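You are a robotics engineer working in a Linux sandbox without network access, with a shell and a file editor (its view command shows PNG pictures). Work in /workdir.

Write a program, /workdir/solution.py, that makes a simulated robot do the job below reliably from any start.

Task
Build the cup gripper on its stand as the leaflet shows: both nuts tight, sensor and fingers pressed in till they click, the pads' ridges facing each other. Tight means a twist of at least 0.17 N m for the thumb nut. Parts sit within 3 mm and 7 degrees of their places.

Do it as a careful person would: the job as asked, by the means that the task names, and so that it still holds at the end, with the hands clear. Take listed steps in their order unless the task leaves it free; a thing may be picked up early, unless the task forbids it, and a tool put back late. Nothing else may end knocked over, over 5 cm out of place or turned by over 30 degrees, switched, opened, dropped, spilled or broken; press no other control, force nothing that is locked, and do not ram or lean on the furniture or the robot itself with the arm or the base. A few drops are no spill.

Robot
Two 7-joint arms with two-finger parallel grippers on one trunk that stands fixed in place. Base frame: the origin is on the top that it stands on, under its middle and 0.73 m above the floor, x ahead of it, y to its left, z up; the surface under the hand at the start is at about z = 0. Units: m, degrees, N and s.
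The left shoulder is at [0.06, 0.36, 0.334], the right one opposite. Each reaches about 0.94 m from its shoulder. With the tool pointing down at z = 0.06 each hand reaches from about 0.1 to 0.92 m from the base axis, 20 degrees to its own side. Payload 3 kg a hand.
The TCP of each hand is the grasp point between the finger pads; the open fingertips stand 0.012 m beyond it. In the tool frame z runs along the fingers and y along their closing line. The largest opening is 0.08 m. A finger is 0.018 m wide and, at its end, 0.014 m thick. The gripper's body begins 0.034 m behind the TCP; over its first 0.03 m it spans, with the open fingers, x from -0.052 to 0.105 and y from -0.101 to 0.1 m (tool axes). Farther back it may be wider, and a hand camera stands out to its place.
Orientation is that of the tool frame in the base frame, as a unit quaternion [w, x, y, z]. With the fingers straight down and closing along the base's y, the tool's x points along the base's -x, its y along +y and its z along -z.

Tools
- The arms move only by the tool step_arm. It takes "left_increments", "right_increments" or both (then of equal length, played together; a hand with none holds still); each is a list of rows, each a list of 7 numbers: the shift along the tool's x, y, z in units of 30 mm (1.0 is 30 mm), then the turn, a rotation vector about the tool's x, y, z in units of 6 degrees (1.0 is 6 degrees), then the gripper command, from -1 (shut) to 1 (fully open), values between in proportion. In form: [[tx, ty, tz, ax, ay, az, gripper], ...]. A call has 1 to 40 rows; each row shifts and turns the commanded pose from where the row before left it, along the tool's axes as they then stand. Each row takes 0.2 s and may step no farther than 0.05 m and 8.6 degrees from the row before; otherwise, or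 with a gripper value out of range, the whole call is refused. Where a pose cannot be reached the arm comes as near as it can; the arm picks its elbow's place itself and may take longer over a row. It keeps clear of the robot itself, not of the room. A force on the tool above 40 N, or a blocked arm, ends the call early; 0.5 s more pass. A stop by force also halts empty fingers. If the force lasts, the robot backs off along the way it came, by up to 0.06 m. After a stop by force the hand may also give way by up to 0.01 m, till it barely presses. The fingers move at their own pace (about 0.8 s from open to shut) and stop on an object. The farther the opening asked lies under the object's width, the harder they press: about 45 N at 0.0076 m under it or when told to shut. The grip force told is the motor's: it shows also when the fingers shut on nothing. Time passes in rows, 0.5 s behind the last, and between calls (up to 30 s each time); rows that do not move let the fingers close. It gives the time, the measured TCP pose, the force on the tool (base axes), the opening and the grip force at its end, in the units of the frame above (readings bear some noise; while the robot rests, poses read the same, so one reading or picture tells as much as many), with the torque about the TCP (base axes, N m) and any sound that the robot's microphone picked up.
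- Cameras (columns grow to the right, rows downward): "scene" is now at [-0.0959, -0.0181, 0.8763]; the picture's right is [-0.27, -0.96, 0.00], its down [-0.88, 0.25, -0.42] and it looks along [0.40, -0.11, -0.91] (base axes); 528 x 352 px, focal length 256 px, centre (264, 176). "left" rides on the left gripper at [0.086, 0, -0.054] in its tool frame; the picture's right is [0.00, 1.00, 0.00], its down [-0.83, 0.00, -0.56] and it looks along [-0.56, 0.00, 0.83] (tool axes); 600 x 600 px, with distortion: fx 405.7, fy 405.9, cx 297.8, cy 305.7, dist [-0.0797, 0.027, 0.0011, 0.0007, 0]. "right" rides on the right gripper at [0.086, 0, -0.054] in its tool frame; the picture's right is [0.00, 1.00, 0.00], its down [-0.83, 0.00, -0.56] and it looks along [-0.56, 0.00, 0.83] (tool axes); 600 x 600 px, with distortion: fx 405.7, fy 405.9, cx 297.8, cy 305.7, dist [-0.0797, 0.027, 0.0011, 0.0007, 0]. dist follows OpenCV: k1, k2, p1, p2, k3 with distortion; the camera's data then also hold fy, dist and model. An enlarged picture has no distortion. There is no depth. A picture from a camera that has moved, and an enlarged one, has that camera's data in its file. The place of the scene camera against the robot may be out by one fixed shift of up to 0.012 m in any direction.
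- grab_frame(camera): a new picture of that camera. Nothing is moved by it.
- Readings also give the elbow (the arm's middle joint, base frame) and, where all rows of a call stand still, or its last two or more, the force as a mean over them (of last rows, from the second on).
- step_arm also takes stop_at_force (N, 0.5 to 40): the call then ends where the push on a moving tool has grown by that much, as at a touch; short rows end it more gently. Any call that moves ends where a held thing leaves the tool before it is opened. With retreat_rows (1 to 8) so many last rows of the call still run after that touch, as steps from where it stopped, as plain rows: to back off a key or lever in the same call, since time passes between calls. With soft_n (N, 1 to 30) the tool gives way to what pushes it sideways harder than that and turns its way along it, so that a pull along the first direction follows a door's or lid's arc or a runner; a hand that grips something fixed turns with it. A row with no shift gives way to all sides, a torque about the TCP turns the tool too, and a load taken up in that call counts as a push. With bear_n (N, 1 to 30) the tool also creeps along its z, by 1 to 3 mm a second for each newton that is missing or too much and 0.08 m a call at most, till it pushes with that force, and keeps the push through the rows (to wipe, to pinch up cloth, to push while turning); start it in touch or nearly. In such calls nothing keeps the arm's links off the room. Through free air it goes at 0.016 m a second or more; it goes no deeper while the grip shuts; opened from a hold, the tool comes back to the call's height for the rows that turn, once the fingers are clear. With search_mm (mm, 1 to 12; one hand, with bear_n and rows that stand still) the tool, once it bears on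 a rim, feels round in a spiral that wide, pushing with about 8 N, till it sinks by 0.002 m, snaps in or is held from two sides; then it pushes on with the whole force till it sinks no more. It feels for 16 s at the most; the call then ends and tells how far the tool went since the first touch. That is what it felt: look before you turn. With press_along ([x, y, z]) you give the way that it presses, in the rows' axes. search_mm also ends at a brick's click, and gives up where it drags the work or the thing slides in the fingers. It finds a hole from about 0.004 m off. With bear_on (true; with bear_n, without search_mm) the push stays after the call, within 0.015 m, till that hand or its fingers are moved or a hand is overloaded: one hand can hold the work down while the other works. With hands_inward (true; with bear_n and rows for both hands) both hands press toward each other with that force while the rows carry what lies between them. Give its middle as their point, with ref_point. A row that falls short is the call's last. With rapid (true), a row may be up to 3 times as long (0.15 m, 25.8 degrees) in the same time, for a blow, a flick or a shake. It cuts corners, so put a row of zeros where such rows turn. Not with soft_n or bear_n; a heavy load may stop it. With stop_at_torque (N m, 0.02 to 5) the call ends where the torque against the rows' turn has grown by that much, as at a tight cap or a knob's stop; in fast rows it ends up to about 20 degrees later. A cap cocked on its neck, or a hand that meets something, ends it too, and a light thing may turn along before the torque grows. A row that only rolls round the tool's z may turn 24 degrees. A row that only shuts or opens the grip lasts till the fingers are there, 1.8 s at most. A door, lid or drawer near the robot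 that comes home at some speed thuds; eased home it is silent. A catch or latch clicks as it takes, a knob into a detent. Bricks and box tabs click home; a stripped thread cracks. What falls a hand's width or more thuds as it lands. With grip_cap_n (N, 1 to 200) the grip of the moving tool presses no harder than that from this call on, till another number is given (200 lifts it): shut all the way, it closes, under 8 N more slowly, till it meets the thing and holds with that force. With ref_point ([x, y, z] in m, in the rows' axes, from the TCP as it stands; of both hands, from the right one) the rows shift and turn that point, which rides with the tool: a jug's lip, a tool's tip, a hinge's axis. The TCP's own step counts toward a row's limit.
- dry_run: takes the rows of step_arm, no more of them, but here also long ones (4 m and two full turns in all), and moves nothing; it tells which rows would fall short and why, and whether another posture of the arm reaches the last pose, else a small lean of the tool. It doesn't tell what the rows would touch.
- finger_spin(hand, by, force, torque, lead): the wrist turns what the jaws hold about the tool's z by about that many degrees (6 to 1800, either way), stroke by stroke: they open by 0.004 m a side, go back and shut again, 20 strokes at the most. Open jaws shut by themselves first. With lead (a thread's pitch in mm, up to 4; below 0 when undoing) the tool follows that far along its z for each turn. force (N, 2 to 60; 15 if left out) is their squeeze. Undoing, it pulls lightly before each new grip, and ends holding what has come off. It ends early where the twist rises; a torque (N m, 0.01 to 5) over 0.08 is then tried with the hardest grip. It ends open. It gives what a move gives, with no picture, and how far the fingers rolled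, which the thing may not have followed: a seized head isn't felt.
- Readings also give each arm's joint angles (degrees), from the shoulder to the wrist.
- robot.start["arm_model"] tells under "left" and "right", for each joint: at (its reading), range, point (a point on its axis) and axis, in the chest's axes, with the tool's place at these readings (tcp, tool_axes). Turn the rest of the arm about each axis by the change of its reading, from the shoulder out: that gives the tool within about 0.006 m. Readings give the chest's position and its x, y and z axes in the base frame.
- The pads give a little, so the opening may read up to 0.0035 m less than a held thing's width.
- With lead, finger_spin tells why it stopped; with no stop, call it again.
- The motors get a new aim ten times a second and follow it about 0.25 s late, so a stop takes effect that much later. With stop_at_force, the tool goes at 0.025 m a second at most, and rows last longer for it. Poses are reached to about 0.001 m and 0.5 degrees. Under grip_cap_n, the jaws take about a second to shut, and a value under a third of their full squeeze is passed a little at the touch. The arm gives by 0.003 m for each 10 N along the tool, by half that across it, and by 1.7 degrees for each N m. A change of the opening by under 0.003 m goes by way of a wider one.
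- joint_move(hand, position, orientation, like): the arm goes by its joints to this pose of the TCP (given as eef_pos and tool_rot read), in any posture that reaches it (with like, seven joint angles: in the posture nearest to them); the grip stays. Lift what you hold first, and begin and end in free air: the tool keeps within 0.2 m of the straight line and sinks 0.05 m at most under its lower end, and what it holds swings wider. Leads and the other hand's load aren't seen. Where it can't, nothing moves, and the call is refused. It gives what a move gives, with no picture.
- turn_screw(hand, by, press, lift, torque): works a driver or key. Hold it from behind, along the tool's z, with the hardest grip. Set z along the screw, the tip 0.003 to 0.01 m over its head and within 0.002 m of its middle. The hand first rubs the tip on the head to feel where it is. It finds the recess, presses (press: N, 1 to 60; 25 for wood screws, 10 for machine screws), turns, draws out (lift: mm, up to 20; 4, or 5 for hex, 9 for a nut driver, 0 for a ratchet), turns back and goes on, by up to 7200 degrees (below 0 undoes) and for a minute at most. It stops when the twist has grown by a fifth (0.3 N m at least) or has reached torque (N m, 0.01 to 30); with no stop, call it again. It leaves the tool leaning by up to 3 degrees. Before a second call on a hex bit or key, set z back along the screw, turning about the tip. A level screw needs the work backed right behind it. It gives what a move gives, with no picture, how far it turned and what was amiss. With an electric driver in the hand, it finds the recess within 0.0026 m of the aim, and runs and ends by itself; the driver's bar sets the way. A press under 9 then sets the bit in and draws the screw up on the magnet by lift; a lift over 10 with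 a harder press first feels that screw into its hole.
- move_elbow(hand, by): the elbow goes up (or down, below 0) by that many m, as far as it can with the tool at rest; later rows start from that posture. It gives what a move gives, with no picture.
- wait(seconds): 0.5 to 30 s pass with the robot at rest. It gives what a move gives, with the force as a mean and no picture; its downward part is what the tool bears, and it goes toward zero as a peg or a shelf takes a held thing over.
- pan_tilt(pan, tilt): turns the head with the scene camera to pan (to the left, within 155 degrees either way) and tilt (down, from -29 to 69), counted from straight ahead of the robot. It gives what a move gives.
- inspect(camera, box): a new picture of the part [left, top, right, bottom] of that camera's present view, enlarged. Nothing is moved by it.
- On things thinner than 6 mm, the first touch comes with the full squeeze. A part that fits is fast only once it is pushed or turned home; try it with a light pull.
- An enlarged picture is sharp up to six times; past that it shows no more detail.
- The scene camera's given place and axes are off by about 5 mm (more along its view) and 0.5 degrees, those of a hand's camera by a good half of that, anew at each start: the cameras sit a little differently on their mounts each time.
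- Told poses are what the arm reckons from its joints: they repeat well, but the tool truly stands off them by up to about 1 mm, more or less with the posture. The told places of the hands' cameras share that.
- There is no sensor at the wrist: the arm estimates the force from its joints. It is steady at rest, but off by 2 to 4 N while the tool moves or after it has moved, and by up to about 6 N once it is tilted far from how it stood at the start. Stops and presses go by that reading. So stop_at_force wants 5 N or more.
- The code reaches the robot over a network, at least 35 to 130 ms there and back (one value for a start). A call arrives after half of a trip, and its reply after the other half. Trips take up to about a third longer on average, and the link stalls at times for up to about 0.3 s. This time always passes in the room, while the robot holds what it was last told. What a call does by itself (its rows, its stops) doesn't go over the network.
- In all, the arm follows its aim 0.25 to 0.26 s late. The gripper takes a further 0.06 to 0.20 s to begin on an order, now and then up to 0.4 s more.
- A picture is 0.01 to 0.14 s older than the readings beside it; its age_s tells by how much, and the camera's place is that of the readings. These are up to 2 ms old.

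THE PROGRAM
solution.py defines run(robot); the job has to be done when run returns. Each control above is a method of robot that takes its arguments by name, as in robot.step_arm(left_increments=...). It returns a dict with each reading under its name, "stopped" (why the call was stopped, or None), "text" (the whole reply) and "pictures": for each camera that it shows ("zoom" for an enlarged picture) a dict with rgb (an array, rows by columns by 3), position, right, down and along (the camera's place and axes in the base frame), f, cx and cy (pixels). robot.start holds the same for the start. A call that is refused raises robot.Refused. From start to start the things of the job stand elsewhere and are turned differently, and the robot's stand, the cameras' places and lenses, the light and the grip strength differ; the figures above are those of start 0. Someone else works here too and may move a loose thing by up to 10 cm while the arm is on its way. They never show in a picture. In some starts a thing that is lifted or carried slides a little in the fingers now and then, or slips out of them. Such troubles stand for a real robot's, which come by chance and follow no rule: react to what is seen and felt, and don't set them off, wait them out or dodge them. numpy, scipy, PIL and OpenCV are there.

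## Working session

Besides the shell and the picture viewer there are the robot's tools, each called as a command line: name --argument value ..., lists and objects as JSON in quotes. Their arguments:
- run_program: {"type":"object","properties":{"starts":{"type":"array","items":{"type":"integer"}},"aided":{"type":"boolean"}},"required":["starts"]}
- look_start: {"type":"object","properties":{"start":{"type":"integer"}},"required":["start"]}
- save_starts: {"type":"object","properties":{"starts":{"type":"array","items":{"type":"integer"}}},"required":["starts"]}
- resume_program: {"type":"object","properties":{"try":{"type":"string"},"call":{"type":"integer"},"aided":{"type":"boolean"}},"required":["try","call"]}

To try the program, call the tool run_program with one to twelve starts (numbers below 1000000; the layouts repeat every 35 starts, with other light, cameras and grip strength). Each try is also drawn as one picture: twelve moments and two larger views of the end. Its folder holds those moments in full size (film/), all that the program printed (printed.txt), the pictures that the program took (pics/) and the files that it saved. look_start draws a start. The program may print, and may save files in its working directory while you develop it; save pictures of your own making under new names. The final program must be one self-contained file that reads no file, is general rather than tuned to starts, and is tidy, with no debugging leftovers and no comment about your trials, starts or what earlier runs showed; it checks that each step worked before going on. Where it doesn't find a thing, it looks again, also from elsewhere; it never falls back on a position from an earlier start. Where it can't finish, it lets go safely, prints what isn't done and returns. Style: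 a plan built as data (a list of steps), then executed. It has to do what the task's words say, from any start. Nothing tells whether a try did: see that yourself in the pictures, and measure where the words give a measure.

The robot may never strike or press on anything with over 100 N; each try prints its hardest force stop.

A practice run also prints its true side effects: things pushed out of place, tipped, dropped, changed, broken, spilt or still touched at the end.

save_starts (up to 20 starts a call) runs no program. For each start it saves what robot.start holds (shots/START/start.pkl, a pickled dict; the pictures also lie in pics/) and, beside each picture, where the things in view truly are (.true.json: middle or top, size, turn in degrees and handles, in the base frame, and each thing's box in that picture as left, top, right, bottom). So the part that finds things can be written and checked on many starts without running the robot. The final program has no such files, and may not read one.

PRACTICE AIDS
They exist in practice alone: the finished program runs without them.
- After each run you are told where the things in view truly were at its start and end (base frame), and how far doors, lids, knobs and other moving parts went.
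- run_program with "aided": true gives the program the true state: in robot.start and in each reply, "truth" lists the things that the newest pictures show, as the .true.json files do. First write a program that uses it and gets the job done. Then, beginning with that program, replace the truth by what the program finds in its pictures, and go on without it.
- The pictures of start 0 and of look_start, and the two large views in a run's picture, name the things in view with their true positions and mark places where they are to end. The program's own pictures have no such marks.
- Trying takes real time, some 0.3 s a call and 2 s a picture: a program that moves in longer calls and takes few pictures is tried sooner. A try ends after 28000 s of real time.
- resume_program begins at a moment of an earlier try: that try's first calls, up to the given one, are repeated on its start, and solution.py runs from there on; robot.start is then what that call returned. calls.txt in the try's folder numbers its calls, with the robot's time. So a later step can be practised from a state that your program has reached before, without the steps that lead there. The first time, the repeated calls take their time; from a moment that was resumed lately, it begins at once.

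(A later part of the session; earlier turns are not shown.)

View /workdir/v/a.png

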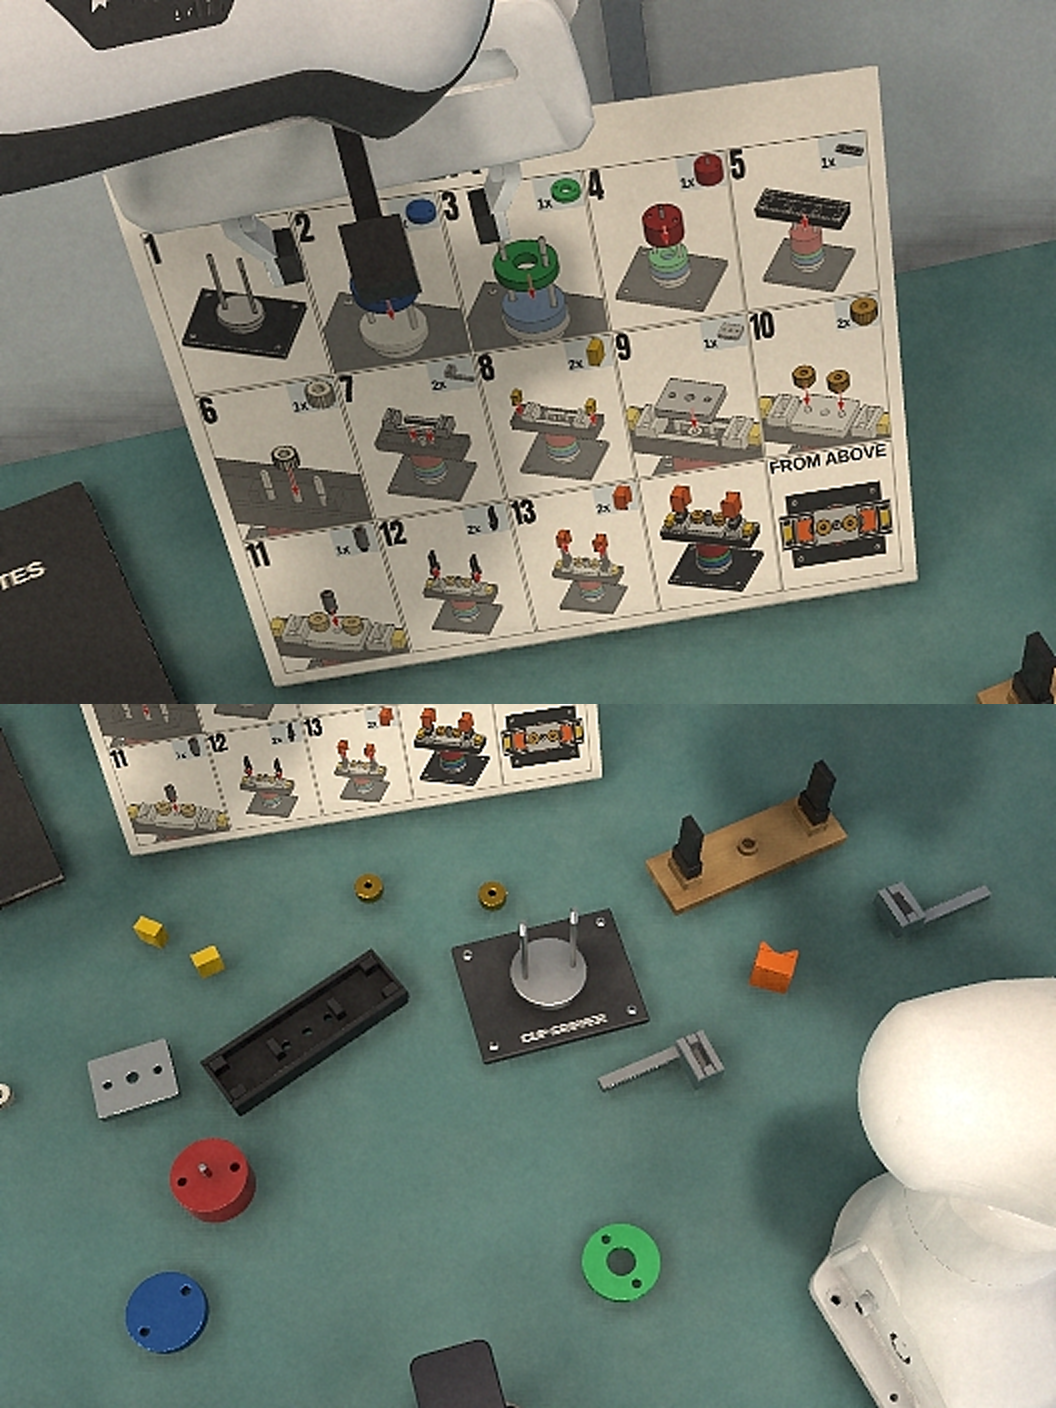

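View /workdir/v/b.png

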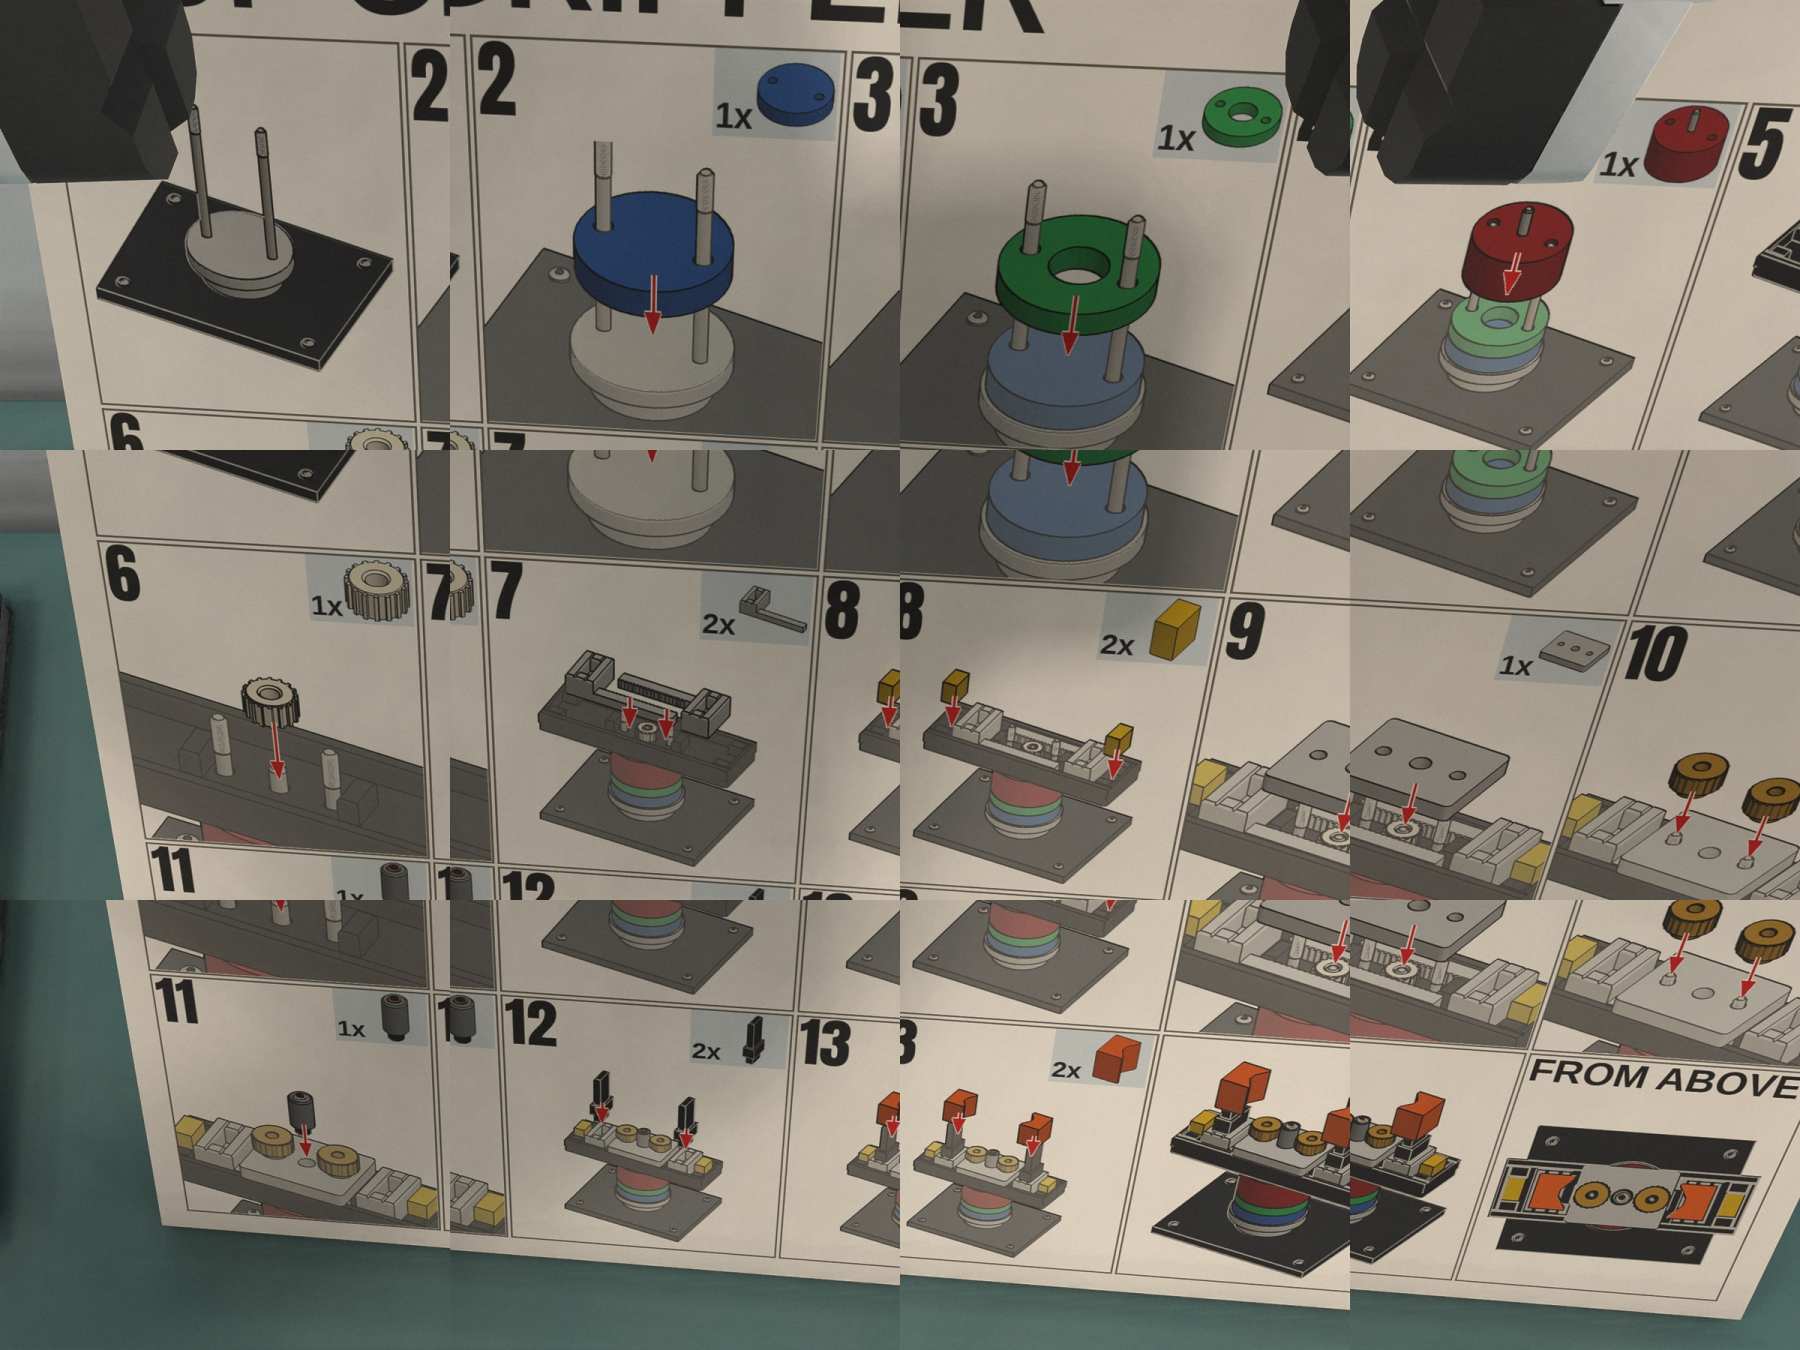

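```bash
cd /workdir; cat > t_lay.py <<'EOF'
import json, collections
for s in range(35):
    seen={}
    for c in ('scene','left','right'):
        for t in json.load(open(f'shots/{s}/pics/000_{c}.true.json'))['things']:
            seen[(t['name'],tuple(t['centre']))]=t
    if s<4:
        for k,t in sorted(seen.items()): print('   ',t['name'],t['centre'],t['size'],t['yaw'],t['tilt'],t['foot_top_z'],{a:b for a,b in t.items() if a not in('name','centre','size','yaw','tilt','foot_top_z','box')})
    print(s,dict(collections.Counter(k[0] for k in seen)))
EOF
python3 t_lay.py | cut -c1-330
python3 -c "
import cv2, numpy as np
for k in range(3):
    ims=[cv2.imread('shots/%d/pics/000_scene.png'%min(i,34)) for i in range(12*k,12*k+12)]
    cv2.imwrite('v/lay%d.png'%k,np.vstack([np.hstack(ims[3*r:3*r+3]) for r in range(4)]))
"
```

```text
    adapter disc [0.175, 0.194, 0.006] [0.058, 0.058, 0.012] 123.0 0 [0.0, 0.012] {}
    cover plate [0.368, 0.192, 0.005] [0.064, 0.052, 0.01] -87.0 0 [0.0, 0.01] {}
    cup pad [0.317, -0.329, 0.017] [0.024, 0.031, 0.034] 147.0 0 [0.0, 0.034] {}
    end stop [0.454, 0.116, 0.011] [0.012, 0.02, 0.022] -168.0 0 [0.0, 0.022] {}
    end stop [0.495, 0.157, 0.011] [0.012, 0.02, 0.022] -41.0 0 [0.0, 0.022] {}
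    gripper finger [0.426, -0.29, 0.048] [0.014, 0.028, 0.072] -80.0 0 [0.012, 0.084] {}
    gripper finger [0.448, -0.412, 0.048] [0.014, 0.028, 0.072] -80.0 0 [0.012, 0.084] {}
    leaflet [0.662, -0.052, 0.133] [0.42, 0.193, 0.265] -95.0 0 [0.0, 0.265] {}
    light ring [0.119, -0.137, 0.005] [0.058, 0.058, 0.01] -163.0 0 [0.0, 0.01] {}
    motor block [0.263, 0.143, 0.024] [0.058, 0.058, 0.048] -89.0 0 [0.0, 0.048] {}
    parts holder [0.437, -0.351, 0.012] [0.17, 0.056, 0.024] -80.0 0 [0.0, 0.024] {}
    rail housing [0.371, 0.05, 0.009] [0.166, 0.052, 0.019] -68.0 0 [0.0, 0.019] {}
    thumb nut [0.451, -0.126, 0.008] [0.023, 0.022, 0.016] 8.0 0 [0.0, 0.016] {}
    thumb nut [0.488, -0.027, 0.008] [0.023, 0.022, 0.016] -160.0 0 [0.0, 0.016] {}
    toothed slide [0.254, -0.212, 0.011] [0.092, 0.038, 0.022] -82.0 0 [0.0, 0.022] {}
    toothed slide [0.348, -0.486, 0.011] [0.092, 0.038, 0.022] 99.0 0 [0.0, 0.022] {}
0 {'adapter disc': 1, 'light ring': 1, 'motor block': 1, 'rail housing': 1, 'cover plate': 1, 'toothed slide': 2, 'end stop': 2, 'cup pad': 1, 'thumb nut': 2, 'gripper finger': 2, 'leaflet': 1, 'parts holder': 1}
    adapter disc [0.402, 0.251, 0.006] [0.058, 0.058, 0.012] -149.0 0 [0.0, 0.012] {}
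    cover plate [0.456, 0.037, 0.005] [0.064, 0.052, 0.01] 108.0 0 [0.0, 0.01] {}
    cup pad [0.228, 0.123, 0.017] [0.024, 0.031, 0.034] 73.0 0 [0.0, 0.034] {}
    cup pad [0.405, -0.347, 0.017] [0.024, 0.031, 0.034] 90.0 0 [0.0, 0.034] {}
    cup sensor [0.411, -0.213, 0.016] [0.014, 0.014, 0.032] -99.0 0 [0.0, 0.032] {}
    gripper finger [0.476, -0.07, 0.048] [0.014, 0.028, 0.072] -83.0 0 [0.012, 0.084] {}
    gripper finger [0.49, -0.193, 0.048] [0.014, 0.028, 0.072] -83.0 0 [0.012, 0.084] {}
    leaflet [0.662, 0.09, 0.133] [0.42, 0.193, 0.265] -83.0 0 [0.0, 0.265] {}
    light ring [0.411, 0.461, 0.005] [0.058, 0.058, 0.01] 4.0 0 [0.0, 0.01] {}
    motor block [0.328, 0.5, 0.024] [0.058, 0.058, 0.048] -12.0 0 [0.0, 0.048] {}
    pinion [0.524, 0.41, 0.005] [0.016, 0.016, 0.01] -80.0 0 [0.0, 0.01] {}
    rail housing [0.283, 0.291, 0.009] [0.166, 0.052, 0.019] 80.0 0 [0.0, 0.019] {}
    thumb nut [0.37, -0.203, 0.008] [0.023, 0.022, 0.016] 122.0 0 [0.0, 0.016] {}
    thumb nut [0.642, -0.17, 0.008] [0.023, 0.022, 0.016] 179.0 0 [0.0, 0.016] {}
    toothed slide [0.135, 0.077, 0.011] [0.092, 0.038, 0.022] 38.0 0 [0.0, 0.022] {}
    toothed slide [0.16, -0.035, 0.011] [0.092, 0.038, 0.022] 83.0 0 [0.0, 0.022] {}
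1 {'adapter disc': 1, 'light ring': 1, 'motor block': 1, 'rail housing': 1, 'cover plate': 1, 'pinion': 1, 'toothed slide': 2, 'cup pad': 2, 'thumb nut': 2, 'gripper finger': 2, 'cup sensor': 1, 'leaflet': 1}
    adapter disc [0.358, 0.06, 0.006] [0.058, 0.058, 0.012] -93.0 0 [0.0, 0.012] {}
    cover plate [0.474, 0.382, 0.005] [0.064, 0.052, 0.01] 167.0 0 [0.0, 0.01] {}
    cup pad [0.264, -0.075, 0.017] [0.024, 0.031, 0.034] -1.0 0 [0.0, 0.034] {}
    cup pad [0.559, -0.418, 0.017] [0.024, 0.031, 0.034] -7.0 0 [0.0, 0.034] {}
    cup sensor [0.395, -0.347, 0.016] [0.014, 0.014, 0.032] -116.0 0 [0.0, 0.032] {}
    gripper finger [0.477, -0.429, 0.048] [0.014, 0.028, 0.072] -90.0 0 [0.012, 0.084] {}
    gripper finger [0.478, -0.305, 0.048] [0.014, 0.028, 0.072] -90.0 0 [0.012, 0.084] {}
    leaflet [0.667, -0.019, 0.133] [0.42, 0.193, 0.265] -85.0 0 [0.0, 0.265] {}
    light ring [0.325, 0.206, 0.005] [0.058, 0.058, 0.01] 107.0 0 [0.0, 0.01] {}
    motor block [0.315, 0.38, 0.024] [0.058, 0.058, 0.048] -48.0 0 [0.0, 0.048] {}
    parts holder [0.478, -0.367, 0.012] [0.17, 0.056, 0.024] -90.0 0 [0.0, 0.024] {}
    rail housing [0.448, 0.13, 0.009] [0.166, 0.052, 0.019] 82.0 0 [0.0, 0.019] {}
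    toothed slide [0.244, -0.33, 0.011] [0.092, 0.038, 0.022] 101.0 0 [0.0, 0.022] {}
    toothed slide [0.359, -0.186, 0.011] [0.092, 0.038, 0.022] 28.0 0 [0.0, 0.022] {}
2 {'adapter disc': 1, 'light ring': 1, 'motor block': 1, 'rail housing': 1, 'cover plate': 1, 'toothed slide': 2, 'cup pad': 2, 'gripper finger': 2, 'cup sensor': 1, 'leaflet': 1, 'parts holder': 1}
    adapter disc [0.14, 0.141, 0.006] [0.058, 0.058, 0.012] 174.0 0 [0.0, 0.012] {}
    cover plate [0.357, 0.22, 0.005] [0.064, 0.052, 0.01] 102.0 0 [0.0, 0.01] {}
    cup pad [0.157, -0.154, 0.017] [0.024, 0.031, 0.034] 70.0 0 [0.0, 0.034] {}
    cup pad [0.517, -0.339, 0.017] [0.024, 0.031, 0.034] -113.0 0 [0.0, 0.034] {}
    gripper finger [0.478, -0.158, 0.048] [0.014, 0.028, 0.072] -103.0 0 [0.012, 0.084] {}
    gripper finger [0.507, -0.037, 0.048] [0.014, 0.028, 0.072] -103.0 0 [0.012, 0.084] {}
    leaflet [0.676, 0.067, 0.133] [0.42, 0.193, 0.265] -87.0 0 [0.0, 0.265] {}
    light ring [0.377, 0.417, 0.005] [0.058, 0.058, 0.01] -154.0 0 [0.0, 0.01] {}
    motor block [0.249, 0.383, 0.024] [0.058, 0.058, 0.048] 37.0 0 [0.0, 0.048] {}
    notebook [0.66, 0.57, 0.007] [0.155, 0.21, 0.013] -78.0 0 [0.0, 0.013] {}
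    parts holder [0.493, -0.098, 0.012] [0.17, 0.056, 0.024] -103.0 0 [0.0, 0.024] {}
    rail housing [0.251, 0.087, 0.009] [0.166, 0.052, 0.019] -87.0 0 [0.0, 0.019] {}
    thumb nut [0.509, 0.139, 0.008] [0.023, 0.022, 0.016] 112.0 0 [0.0, 0.016] {}
    toothed slide [0.03, -0.12, 0.011] [0.092, 0.038, 0.022] -8.0 0 [0.0, 0.022] {}
    toothed slide [0.313, -0.076, 0.011] [0.092, 0.038, 0.022] 30.0 0 [0.0, 0.022] {}
3 {'adapter disc': 1, 'light ring': 1, 'motor block': 1, 'rail housing': 1, 'cover plate': 1, 'toothed slide': 2, 'cup pad': 2, 'thumb nut': 1, 'gripper finger': 2, 'leaflet': 1, 'parts holder': 1, 'notebook': 1}
4 {'adapter disc': 1, 'light ring': 1, 'motor block': 1, 'rail housing': 1, 'cover plate': 1, 'toothed slide': 2, 'end stop': 2, 'cup pad': 2, 'thumb nut': 2, 'gripper finger': 2, 'cup sensor': 1}
5 {'adapter disc': 1, 'light ring': 1, 'motor block': 1, 'rail housing': 1, 'cover plate': 1, 'pinion': 1, 'toothed slide': 2, 'end stop': 1, 'cup pad': 2, 'thumb nut': 2, 'gripper finger': 2, 'cup sensor': 1}
6 {'adapter disc': 1, 'light ring': 1, 'motor block': 1, 'rail housing': 1, 'cover plate': 1, 'toothed slide': 2, 'end stop': 2, 'cup pad': 2, 'thumb nut': 2, 'gripper finger': 2, 'cup sensor': 1}
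7 {'adapter disc': 1, 'light ring': 1, 'motor block': 1, 'rail housing': 1, 'cover plate': 1, 'toothed slide': 2, 'cup pad': 2, 'thumb nut': 2, 'gripper finger': 2, 'cup sensor': 1, 'leaflet': 1, 'parts holder': 1}
8 {'adapter disc': 1, 'light ring': 1, 'motor block': 1, 'rail housing': 1, 'cover plate': 1, 'toothed slide': 2, 'cup pad': 2, 'end stop': 1, 'thumb nut': 2, 'gripper finger': 2, 'leaflet': 1}
9 {'adapter disc': 1, 'light ring': 1, 'motor block': 1, 'rail housing': 1, 'cover plate': 1, 'toothed slide': 2, 'end stop': 2, 'cup pad': 2, 'thumb nut': 2, 'gripper finger': 2, 'leaflet': 1}
10 {'adapter disc': 1, 'light ring': 1, 'motor block': 1, 'rail housing': 1, 'cover plate': 1, 'toothed slide': 2, 'cup pad': 2, 'thumb nut': 2, 'gripper finger': 2, 'cup sensor': 1, 'leaflet': 1, 'parts holder': 1}
11 {'adapter disc': 1, 'light ring': 1, 'motor block': 1, 'rail housing': 1, 'cover plate': 1, 'pinion': 1, 'toothed slide': 2, 'cup pad': 2, 'gripper finger': 2, 'cup sensor': 1, 'leaflet': 1, 'parts holder': 1}
12 {'adapter disc': 1, 'light ring': 1, 'motor block': 1, 'rail housing': 1, 'cover plate': 1, 'pinion': 1, 'toothed slide': 2, 'end stop': 1, 'cup pad': 2, 'thumb nut': 2, 'gripper finger': 2, 'leaflet': 1}
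13 {'adapter disc': 1, 'light ring': 1, 'motor block': 1, 'rail housing': 1, 'cover plate': 1, 'toothed slide': 2, 'end stop': 2, 'cup pad': 2, 'thumb nut': 2, 'gripper finger': 2, 'cup sensor': 1}
14 {'adapter disc': 1, 'light ring': 1, 'motor block': 1, 'rail housing': 1, 'cover plate': 1, 'pinion': 1, 'toothed slide': 2, 'end stop': 2, 'cup pad': 2, 'thumb nut': 2, 'gripper finger': 2}
15 {'adapter disc': 1, 'light ring': 1, 'motor block': 1, 'rail housing': 1, 'cover plate': 1, 'toothed slide': 2, 'end stop': 1, 'cup pad': 2, 'thumb nut': 2, 'gripper finger': 2, 'cup sensor': 1, 'parts holder': 1}
16 {'adapter disc': 1, 'light ring': 1, 'motor block': 1, 'rail housing': 1, 'cover plate': 1, 'toothed slide': 2, 'cup pad': 2, 'gripper finger': 2, 'leaflet': 1, 'parts holder': 1}
17 {'adapter disc': 1, 'light ring': 1, 'motor block': 1, 'rail housing': 1, 'cover plate': 1, 'toothed slide': 2, 'end stop': 1, 'cup pad': 2, 'thumb nut': 2, 'gripper finger': 2, 'cup sensor': 1, 'leaflet': 1}
18 {'adapter disc': 1, 'light ring': 1, 'motor block': 1, 'rail housing': 1, 'cover plate': 1, 'pinion': 1, 'toothed slide': 2, 'cup pad': 2, 'thumb nut': 1, 'gripper finger': 2, 'cup sensor': 1, 'leaflet': 1, 'parts holder': 1}
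19 {'adapter disc': 1, 'motor block': 1, 'rail housing': 1, 'cover plate': 1, 'toothed slide': 2, 'end stop': 2, 'cup pad': 2, 'thumb nut': 2, 'gripper finger': 2, 'leaflet': 1, 'parts holder': 1}
20 {'adapter disc': 1, 'light ring': 1, 'motor block': 1, 'rail housing': 1, 'cover plate': 1, 'toothed slide': 2, 'end stop': 1, 'cup pad': 1, 'thumb nut': 1, 'gripper finger': 2, 'cup sensor': 1, 'leaflet': 1, 'parts holder': 1}
21 {'adapter disc': 1, 'light ring': 1, 'motor block': 1, 'rail housing': 1, 'cover plate': 1, 'toothed slide': 2, 'end stop': 2, 'cup pad': 2, 'thumb nut': 2, 'gripper finger': 2, 'leaflet': 1}
22 {'adapter disc': 1, 'light ring': 1, 'motor block': 1, 'rail housing': 1, 'cover plate': 1, 'pinion': 1, 'toothed slide': 2, 'end stop': 2, 'cup pad': 2, 'thumb nut': 2, 'gripper finger': 2}
23 {'adapter disc': 1, 'light ring': 1, 'rail housing': 1, 'cover plate': 1, 'toothed slide': 2, 'cup pad': 2, 'end stop': 1, 'thumb nut': 2, 'gripper finger': 2, 'leaflet': 1, 'parts holder': 1}
24 {'adapter disc': 1, 'motor block': 1, 'rail housing': 1, 'cover plate': 1, 'toothed slide': 2, 'end stop': 2, 'cup pad': 2, 'thumb nut': 2, 'gripper finger': 2, 'leaflet': 1, 'parts holder': 1}
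25 {'adapter disc': 1, 'light ring': 1, 'motor block': 1, 'rail housing': 1, 'cover plate': 1, 'toothed slide': 2, 'end stop': 2, 'cup pad': 2, 'thumb nut': 2, 'gripper finger': 2, 'cup sensor': 1}
26 {'adapter disc': 1, 'light ring': 1, 'motor block': 1, 'rail housing': 1, 'cover plate': 1, 'toothed slide': 2, 'cup pad': 2, 'end stop': 1, 'gripper finger': 2, 'cup sensor': 1, 'parts holder': 1, 'leaflet': 1, 'notebook': 1}
27 {'adapter disc': 1, 'light ring': 1, 'motor block': 1, 'rail housing': 1, 'cover plate': 1, 'toothed slide': 2, 'cup pad': 2, 'gripper finger': 2, 'leaflet': 1, 'parts holder': 1}
28 {'adapter disc': 1, 'light ring': 1, 'motor block': 1, 'rail housing': 1, 'cover plate': 1, 'toothed slide': 2, 'end stop': 1, 'cup pad': 2, 'thumb nut': 2, 'gripper finger': 2, 'parts holder': 1, 'leaflet': 1}
29 {'adapter disc': 1, 'light ring': 1, 'motor block': 1, 'rail housing': 1, 'cover plate': 1, 'toothed slide': 2, 'end stop': 2, 'cup pad': 2, 'thumb nut': 2, 'gripper finger': 2, 'cup sensor': 1}
30 {'adapter disc': 1, 'light ring': 1, 'motor block': 1, 'rail housing': 1, 'cover plate': 1, 'toothed slide': 2, 'end stop': 1, 'cup pad': 2, 'thumb nut': 2, 'gripper finger': 2, 'cup sensor': 1, 'parts holder': 1}
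31 {'adapter disc': 1, 'light ring': 1, 'motor block': 1, 'rail housing': 1, 'cover plate': 1, 'pinion': 1, 'toothed slide': 2, 'end stop': 1, 'cup pad': 2, 'thumb nut': 1, 'gripper finger': 2, 'parts holder': 1, 'leaflet': 1}
32 {'adapter disc': 1, 'light ring': 1, 'motor block': 1, 'rail housing': 1, 'cover plate': 1, 'toothed slide': 2, 'end stop': 1, 'cup pad': 2, 'thumb nut': 2, 'gripper finger': 2, 'leaflet': 1, 'parts holder': 1}
33 {'adapter disc': 1, 'light ring': 1, 'motor block': 1, 'rail housing': 1, 'cover plate': 1, 'pinion': 1, 'toothed slide': 2, 'end stop': 2, 'cup pad': 2, 'thumb nut': 2, 'gripper finger': 2}
34 {'adapter disc': 1, 'light ring': 1, 'motor block': 1, 'rail housing': 1, 'cover plate': 1, 'toothed slide': 2, 'cup pad': 2, 'thumb nut': 1, 'gripper finger': 2, 'leaflet': 1, 'parts holder': 1}
```

View /workdir/v/lay0.png

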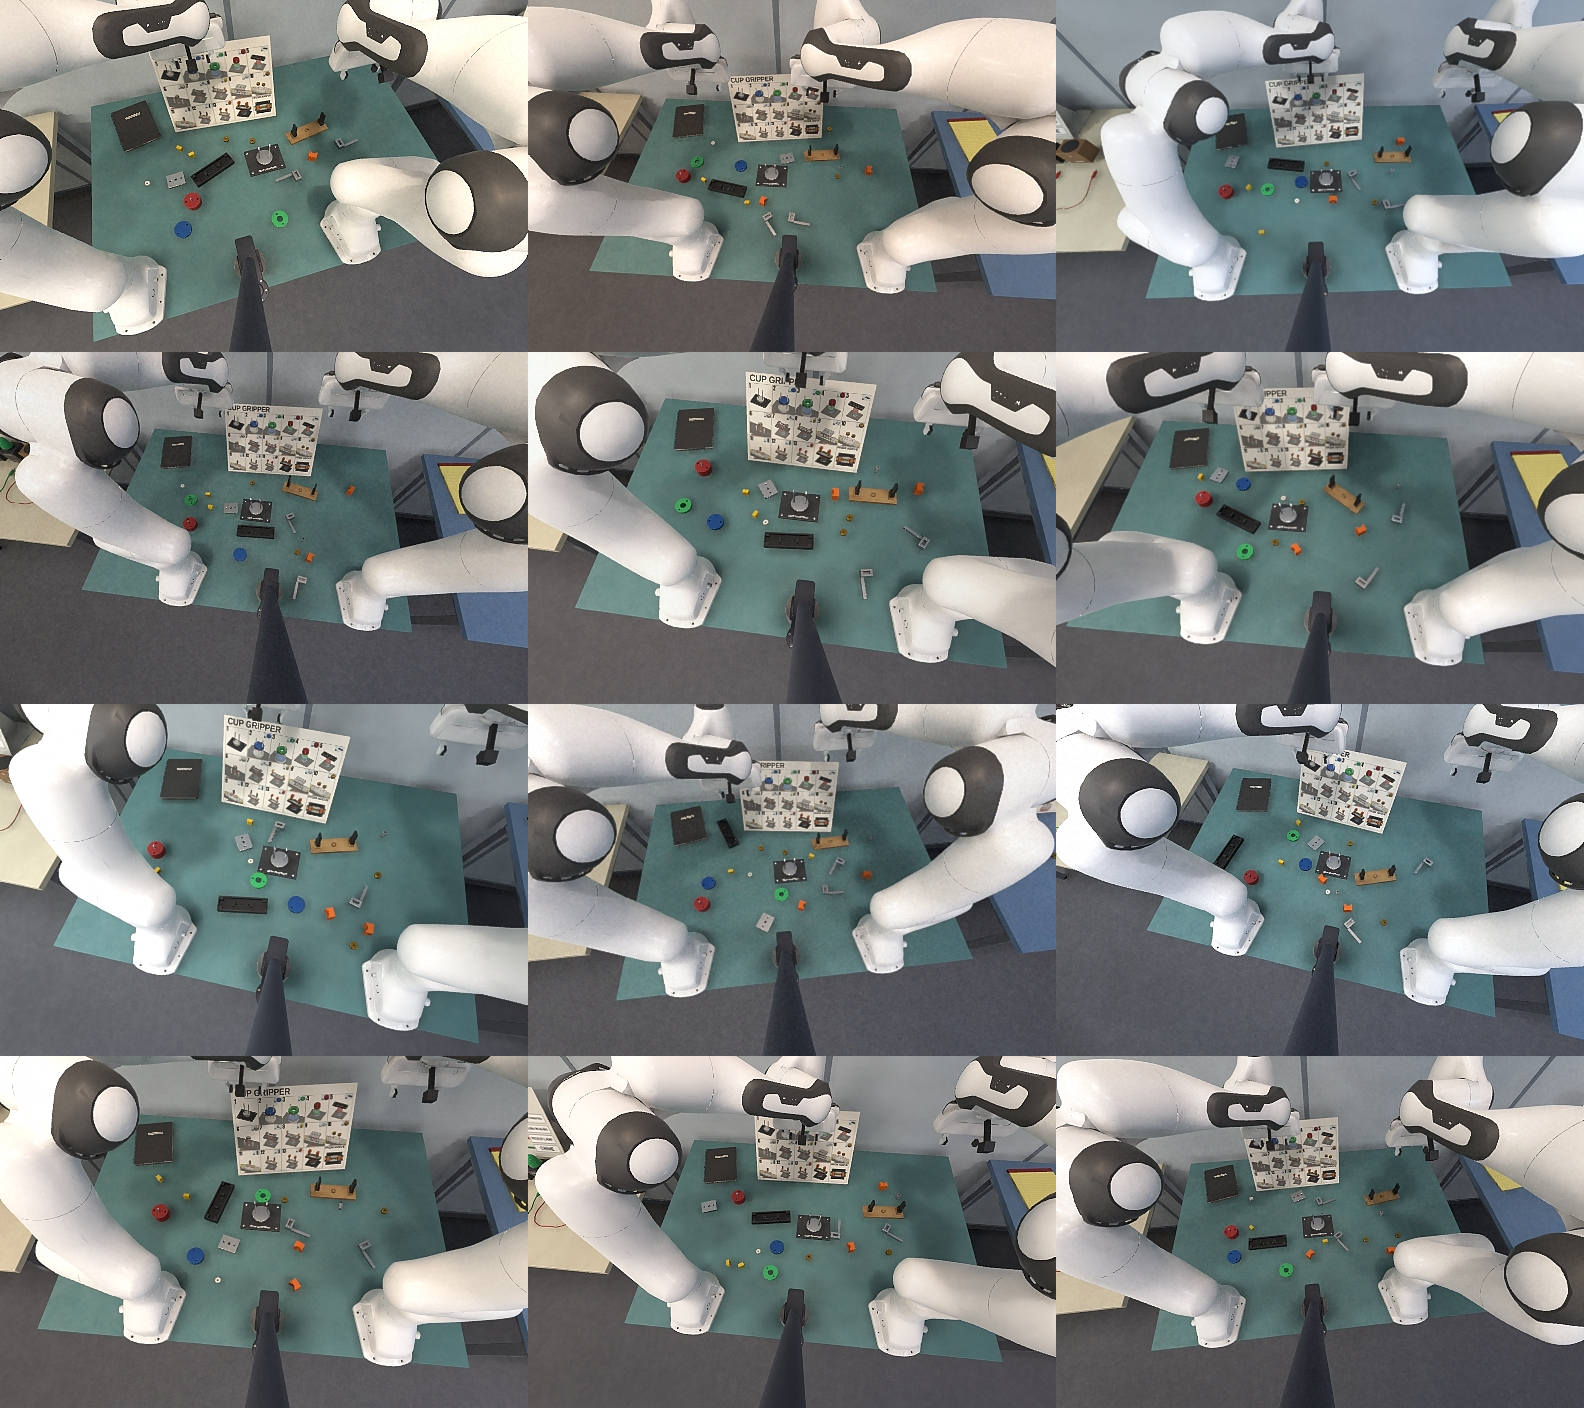

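```bash
cd /workdir; python3 -c "import matplotlib; print(matplotlib.__version__)"; pip list 2>/dev/null | head -50; cat > t_lay.py <<'EOF'
import json, collections, numpy as np, cv2, pickle
P=collections.defaultdict(list)
for s in range(35):
    seen={}
    for c in ('scene','left','right'):
        for t in json.load(open(f'shots/{s}/pics/000_{c}.true.json'))['things']:
            seen[(t['name'],tuple(t['centre']))]=t
    for k,t in seen.items(): P[k[0]].append(list(t['centre'])+[t['yaw'],t['tilt'],s])
    d=pickle.load(open(f'shots/{s}/start.pkl','rb'))
    print(s,d['left_eef_pos'],d['right_eef_pos'],d['head pan, tilt'],d['chest position'],np.round(d['pictures']['scene']['position'],3),d['pictures']['scene']['f'],d['pictures']['left']['f'],d['arm_model']['left']['point'][0], np.round(d['left_tool_rot'],2))
for k,v in P.items():
    v=np.array(v); print(k,len(v),v.min(0)[:5],v.max(0)[:5])
im=np.full((1000,1500,3),255,np.uint8)
rng=np.random.RandomState(1)
def px(x,y): return (int(750-y*1000),int(900-x*1000))
for g in np.arange(-0.7,0.8,0.1):
    cv2.line(im,px(-0.1,g),px(0.9,g),(220,220,220)); cv2.line(im,px(g,-0.8),px(g,0.8),(220,220,220))
for y in (0.36,-0.36): cv2.circle(im,px(0.06,y),80,(0,0,0))
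cv2.circle(im,px(0,0),5,(0,0,0))
for i,(k,v) in enumerate(P.items()):
    c=tuple(int(x) for x in rng.randint(0,200,3))
    for p in v: cv2.putText(im,''.join(w[0] for w in k.split())+k[-1],px(p[0],p[1]),0,0.4,c)
cv2.imwrite('v/a.png',im)
EOF
python3 t_lay.py
```

```text
0 [0.5521, 0.0112, 0.3461] [0.382, -0.4354, 0.3497] [-15.8, 65.5] [0.0001, -0.0, 0.334] [-0.096 -0.018  0.876] 256.1 405.7 [0.06, 0.36, 0.0] [0. 0. 1. 0.]
1 [0.5405, 0.3345, 0.3352] [0.4788, -0.0786, 0.3882] [3.0, 62.9] [-0.0, 0.0001, 0.3341] [-0.09   0.004  0.879] 214.8 405.7 [0.06, 0.36, 0.0] [-0. -0.  1.  0.]
2 [0.6475, 0.0027, 0.3154] [0.4968, -0.4894, 0.3612] [-1.6, 61.3] [0.0001, 0.0, 0.334] [-0.087 -0.002  0.882] 223.4 405.7 [0.06, 0.36, 0.0] [0. 0. 1. 0.]
3 [0.6018, 0.3079, 0.3087] [0.5533, -0.1847, 0.3875] [7.3, 66.2] [-0.0001, 0.0001, 0.3341] [-0.095  0.008  0.876] 209.7 405.7 [0.06, 0.36, 0.0] [0. 0. 1. 0.]
4 [0.5367, 0.0674, 0.3774] [0.4218, -0.2973, 0.3605] [7.7, 66.7] [-0.0002, 0.0, 0.3337] [-0.096  0.009  0.875] 274.5 405.7 [0.06, 0.36, 0.0] [0. 0. 1. 0.]
5 [0.4561, 0.2775, 0.3914] [0.4832, -0.0427, 0.3857] [4.7, 64.6] [-0.0001, -0.0001, 0.3341] [-0.092  0.006  0.877] 260.4 405.7 [0.06, 0.36, 0.0] [0. 0. 1. 0.]
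6 [0.6583, 0.168, 0.3339] [0.5484, -0.3496, 0.3901] [12.0, 66.9] [0.0001, -0.0, 0.3339] [-0.097  0.013  0.875] 270.7 405.7 [0.06, 0.36, 0.0] [0. 0. 1. 0.]
7 [0.545, 0.1271, 0.2874] [0.6069, -0.2559, 0.3609] [-6.4, 64.2] [-0.0001, 0.0, 0.334] [-0.092 -0.008  0.878] 223.3 405.7 [0.06, 0.36, 0.0] [0. 0. 1. 0.]
8 [0.519, 0.1734, 0.3875] [0.612, -0.3313, 0.3442] [13.3, 66.7] [0.0, -0.0, 0.3341] [-0.097  0.015  0.875] 227.2 405.7 [0.06, 0.36, 0.0] [ 0. -0.  1. -0.]
9 [0.6382, 0.1204, 0.3018] [0.6047, -0.351, 0.3465] [4.8, 66.1] [0.0001, 0.0, 0.334] [-0.095  0.006  0.876] 269.6 405.7 [0.06, 0.36, 0.0] [0. 0. 1. 0.]
10 [0.5508, 0.0185, 0.3072] [0.4889, -0.4443, 0.38] [5.5, 64.5] [-0.0, -0.0001, 0.334] [-0.092  0.006  0.878] 230.9 405.7 [0.06, 0.36, 0.0] [0. 0. 1. 0.]
11 [0.5644, 0.0896, 0.3149] [0.4063, -0.3672, 0.3772] [-6.3, 63.9] [0.0001, -0.0, 0.334] [-0.092 -0.008  0.878] 214.5 405.7 [0.06, 0.36, 0.0] [ 0. -0.  1.  0.]
12 [0.5432, -0.0369, 0.3387] [0.435, -0.4794, 0.3777] [-12.8, 62.0] [0.0001, -0.0, 0.334] [-0.09  -0.016  0.881] 240.9 405.7 [0.06, 0.36, 0.0] [0. 0. 1. 0.]
13 [0.5506, 0.03, 0.366] [0.4658, -0.3959, 0.3477] [-11.2, 66.1] [-0.0, -0.0001, 0.334] [-0.096 -0.013  0.876] 239.7 405.7 [0.06, 0.36, 0.0] [0. 0. 1. 0.]
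14 [0.5077, 0.0809, 0.3854] [0.5228, -0.3429, 0.3049] [-2.3, 65.4] [0.0002, -0.0, 0.3341] [-0.093 -0.003  0.876] 253.2 405.7 [0.06, 0.36, 0.0] [0. 0. 1. 0.]
15 [0.5164, 0.4161, 0.358] [0.5601, -0.0524, 0.3625] [22.8, 62.7] [0.0001, 0.0, 0.334] [-0.095  0.027  0.88 ] 241.9 405.7 [0.06, 0.36, 0.0] [-0.  0.  1.  0.]
16 [0.5519, 0.0026, 0.3083] [0.476, -0.4923, 0.3713] [-1.8, 66.2] [0.0001, -0.0, 0.3339] [-0.094 -0.002  0.876] 205.4 405.7 [0.06, 0.36, 0.0] [ 0. -0.  1.  0.]
17 [0.5566, 0.0601, 0.3565] [0.5179, -0.2953, 0.3911] [-7.4, 62.0] [-0.0001, 0.0, 0.334] [-0.089 -0.009  0.88 ] 250.8 405.7 [0.06, 0.36, 0.0] [0. 0. 1. 0.]
18 [0.6257, 0.115, 0.3417] [0.4892, -0.4244, 0.3938] [-4.7, 65.1] [-0.0001, 0.0001, 0.334] [-0.093 -0.006  0.877] 226.6 405.7 [0.06, 0.36, 0.0] [0. 0. 1. 0.]
19 [0.481, 0.2016, 0.3092] [0.5179, -0.3129, 0.3813] [13.3, 62.6] [0.0, -0.0001, 0.3339] [-0.091  0.016  0.88 ] 243.9 405.7 [0.06, 0.36, 0.0] [0. 0. 1. 0.]
20 [0.5579, 0.0516, 0.2901] [0.4802, -0.4366, 0.3228] [-3.1, 63.1] [0.0, 0.0002, 0.334] [-0.09  -0.004  0.879] 215.0 405.7 [0.06, 0.36, 0.0] [ 0. -0.  1.  0.]
21 [0.6181, 0.2548, 0.3259] [0.6502, -0.238, 0.3719] [-6.1, 63.7] [0.0, 0.0002, 0.3339] [-0.091 -0.007  0.878] 246.6 405.7 [0.06, 0.36, 0.0] [0. 0. 1. 0.]
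22 [0.5489, 0.1605, 0.353] [0.4662, -0.256, 0.3935] [9.0, 63.9] [-0.0001, -0.0001, 0.3339] [-0.092  0.011  0.878] 262.5 405.7 [0.06, 0.36, 0.0] [0. 0. 1. 0.]
23 [0.4491, 0.2525, 0.3104] [0.6294, -0.1771, 0.3189] [11.9, 66.0] [0.0, -0.0002, 0.334] [-0.096  0.014  0.876] 236.3 405.7 [0.06, 0.36, 0.0] [0. 0. 1. 0.]
24 [0.5748, 0.3937, 0.36] [0.5128, -0.0327, 0.3907] [11.9, 63.3] [-0.0001, 0.0001, 0.334] [-0.092  0.014  0.879] 254.8 405.7 [0.06, 0.36, 0.0] [-0.  0.  1.  0.]
25 [0.5511, 0.1364, 0.334] [0.4716, -0.2344, 0.3075] [4.6, 67.2] [-0.0003, 0.0003, 0.3339] [-0.096  0.005  0.874] 249.9 405.7 [0.06, 0.36, 0.0] [0. 0. 1. 0.]
26 [0.5526, 0.2621, 0.3965] [0.5126, -0.2515, 0.3525] [7.1, 67.1] [0.0001, 0.0, 0.3339] [-0.096  0.008  0.874] 197.0 405.7 [0.06, 0.36, 0.0] [-0.  0.  1.  0.]
27 [0.6637, 0.1995, 0.3622] [0.5382, -0.2847, 0.3928] [12.4, 64.0] [0.0001, 0.0001, 0.3342] [-0.093  0.015  0.878] 215.1 405.7 [0.06, 0.36, 0.0] [0. 0. 1. 0.]
28 [0.6069, 0.2371, 0.3735] [0.4716, -0.2374, 0.2874] [21.0, 67.3] [0.0002, -0.0001, 0.3342] [-0.1    0.023  0.874] 269.0 405.7 [0.06, 0.36, 0.0] [0. 0. 1. 0.]
29 [0.53, -0.0552, 0.3295] [0.4366, -0.3844, 0.356] [-2.8, 65.8] [-0.0001, 0.0001, 0.3339] [-0.094 -0.003  0.876] 271.2 405.7 [0.06, 0.36, 0.0] [0. 0. 1. 0.]
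30 [0.6262, 0.2637, 0.3352] [0.46, -0.2551, 0.313] [14.1, 61.6] [-0.0, 0.0, 0.334] [-0.09   0.018  0.881] 259.9 405.7 [0.06, 0.36, 0.0] [0. 0. 1. 0.]
31 [0.5234, 0.3504, 0.3951] [0.6045, -0.2085, 0.327] [4.1, 64.5] [-0.0001, -0.0, 0.3341] [-0.092  0.005  0.878] 203.9 405.7 [0.06, 0.36, 0.0] [0. 0. 1. 0.]
32 [0.5978, 0.0417, 0.3369] [0.4446, -0.2985, 0.3531] [3.4, 64.9] [0.0002, 0.0001, 0.334] [-0.093  0.004  0.877] 233.9 405.7 [0.06, 0.36, 0.0] [0. 0. 1. 0.]
33 [0.4806, 0.2372, 0.3671] [0.5492, -0.2114, 0.3013] [13.5, 62.3] [0.0001, -0.0, 0.334] [-0.091  0.017  0.88 ] 258.0 405.7 [0.06, 0.36, 0.0] [-0.  0.  1.  0.]
34 [0.6492, 0.1282, 0.3317] [0.5404, -0.3528, 0.3947] [8.4, 63.1] [0.0001, 0.0001, 0.334] [-0.091  0.01   0.879] 239.5 405.7 [0.06, 0.36, 0.0] [0. 0. 1. 0.]
adapter disc 35 [ 8.90e-02 -1.79e-01  6.00e-03 -1.67e+02  0.00e+00] [5.73e-01 3.93e-01 6.00e-03 1.74e+02 0.00e+00]
light ring 33 [ 8.10e-02 -1.37e-01  5.00e-03 -1.74e+02  0.00e+00] [5.99e-01 5.09e-01 5.00e-03 1.64e+02 0.00e+00]
motor block 34 [ 8.40e-02 -2.10e-02  2.40e-02 -1.67e+02  0.00e+00] [5.61e-01 5.00e-01 2.40e-02 1.71e+02 0.00e+00]
rail housing 35 [ 1.48e-01 -9.00e-02  9.00e-03 -1.76e+02  0.00e+00] [5.92e-01 5.16e-01 9.00e-03 1.69e+02 0.00e+00]
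cover plate 35 [ 4.5e-02 -8.8e-02  5.0e-03 -1.8e+02  0.0e+00] [6.20e-01 5.58e-01 5.00e-03 1.76e+02 0.00e+00]
toothed slide 70 [ 3.00e-02 -5.57e-01  1.10e-02 -1.69e+02  0.00e+00] [6.21e-01 1.39e-01 1.10e-02 1.77e+02 0.00e+00]
end stop 38 [ 5.80e-02 -2.07e-01  1.10e-02 -1.80e+02  0.00e+00] [6.32e-01 5.48e-01 1.10e-02 1.44e+02 0.00e+00]
cup pad 68 [ 9.80e-02 -5.07e-01  1.70e-02 -1.71e+02  0.00e+00] [6.25e-01 1.75e-01 1.70e-02 1.68e+02 0.00e+00]
thumb nut 55 [ 6.00e-02 -5.23e-01  8.00e-03 -1.73e+02  0.00e+00] [6.42e-01 3.04e-01 8.00e-03 1.79e+02 0.00e+00]
gripper finger 70 [ 3.19e-01 -4.69e-01  4.80e-02 -1.26e+02  0.00e+00] [ 5.37e-01  2.40e-02  4.80e-02 -5.90e+01  0.00e+00]
leaflet 24 [  0.607  -0.227   0.133 -97.      0.   ] [  0.7     0.15    0.133 -81.      0.   ]
parts holder 20 [ 3.51e-01 -3.86e-01  1.20e-02 -1.08e+02  0.00e+00] [ 5.32e-01 -3.60e-02  1.20e-02 -6.00e+01  0.00e+00]
pinion 9 [ 4.41e-01  4.00e-02  5.00e-03 -1.63e+02  0.00e+00] [5.46e-01 4.84e-01 5.00e-03 1.69e+02 0.00e+00]
cup sensor 17 [ 3.87e-01 -4.50e-01  7.00e-03 -1.48e+02  0.00e+00] [5.48e-01 1.16e-01 2.60e-02 1.46e+02 9.00e+01]
notebook 2 [ 6.1e-01  4.7e-01  7.0e-03 -7.8e+01  0.0e+00] [ 6.6e-01  5.7e-01  7.0e-03 -7.8e+01  0.0e+00]Traceback (most recent call last):
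  File "<string>", line 1, in <module>
    import matplotlib; print(matplotlib.__version__)
    ^^^^^^^^^^^^^^^^^
ModuleNotFoundError: No module named 'matplotlib'
```

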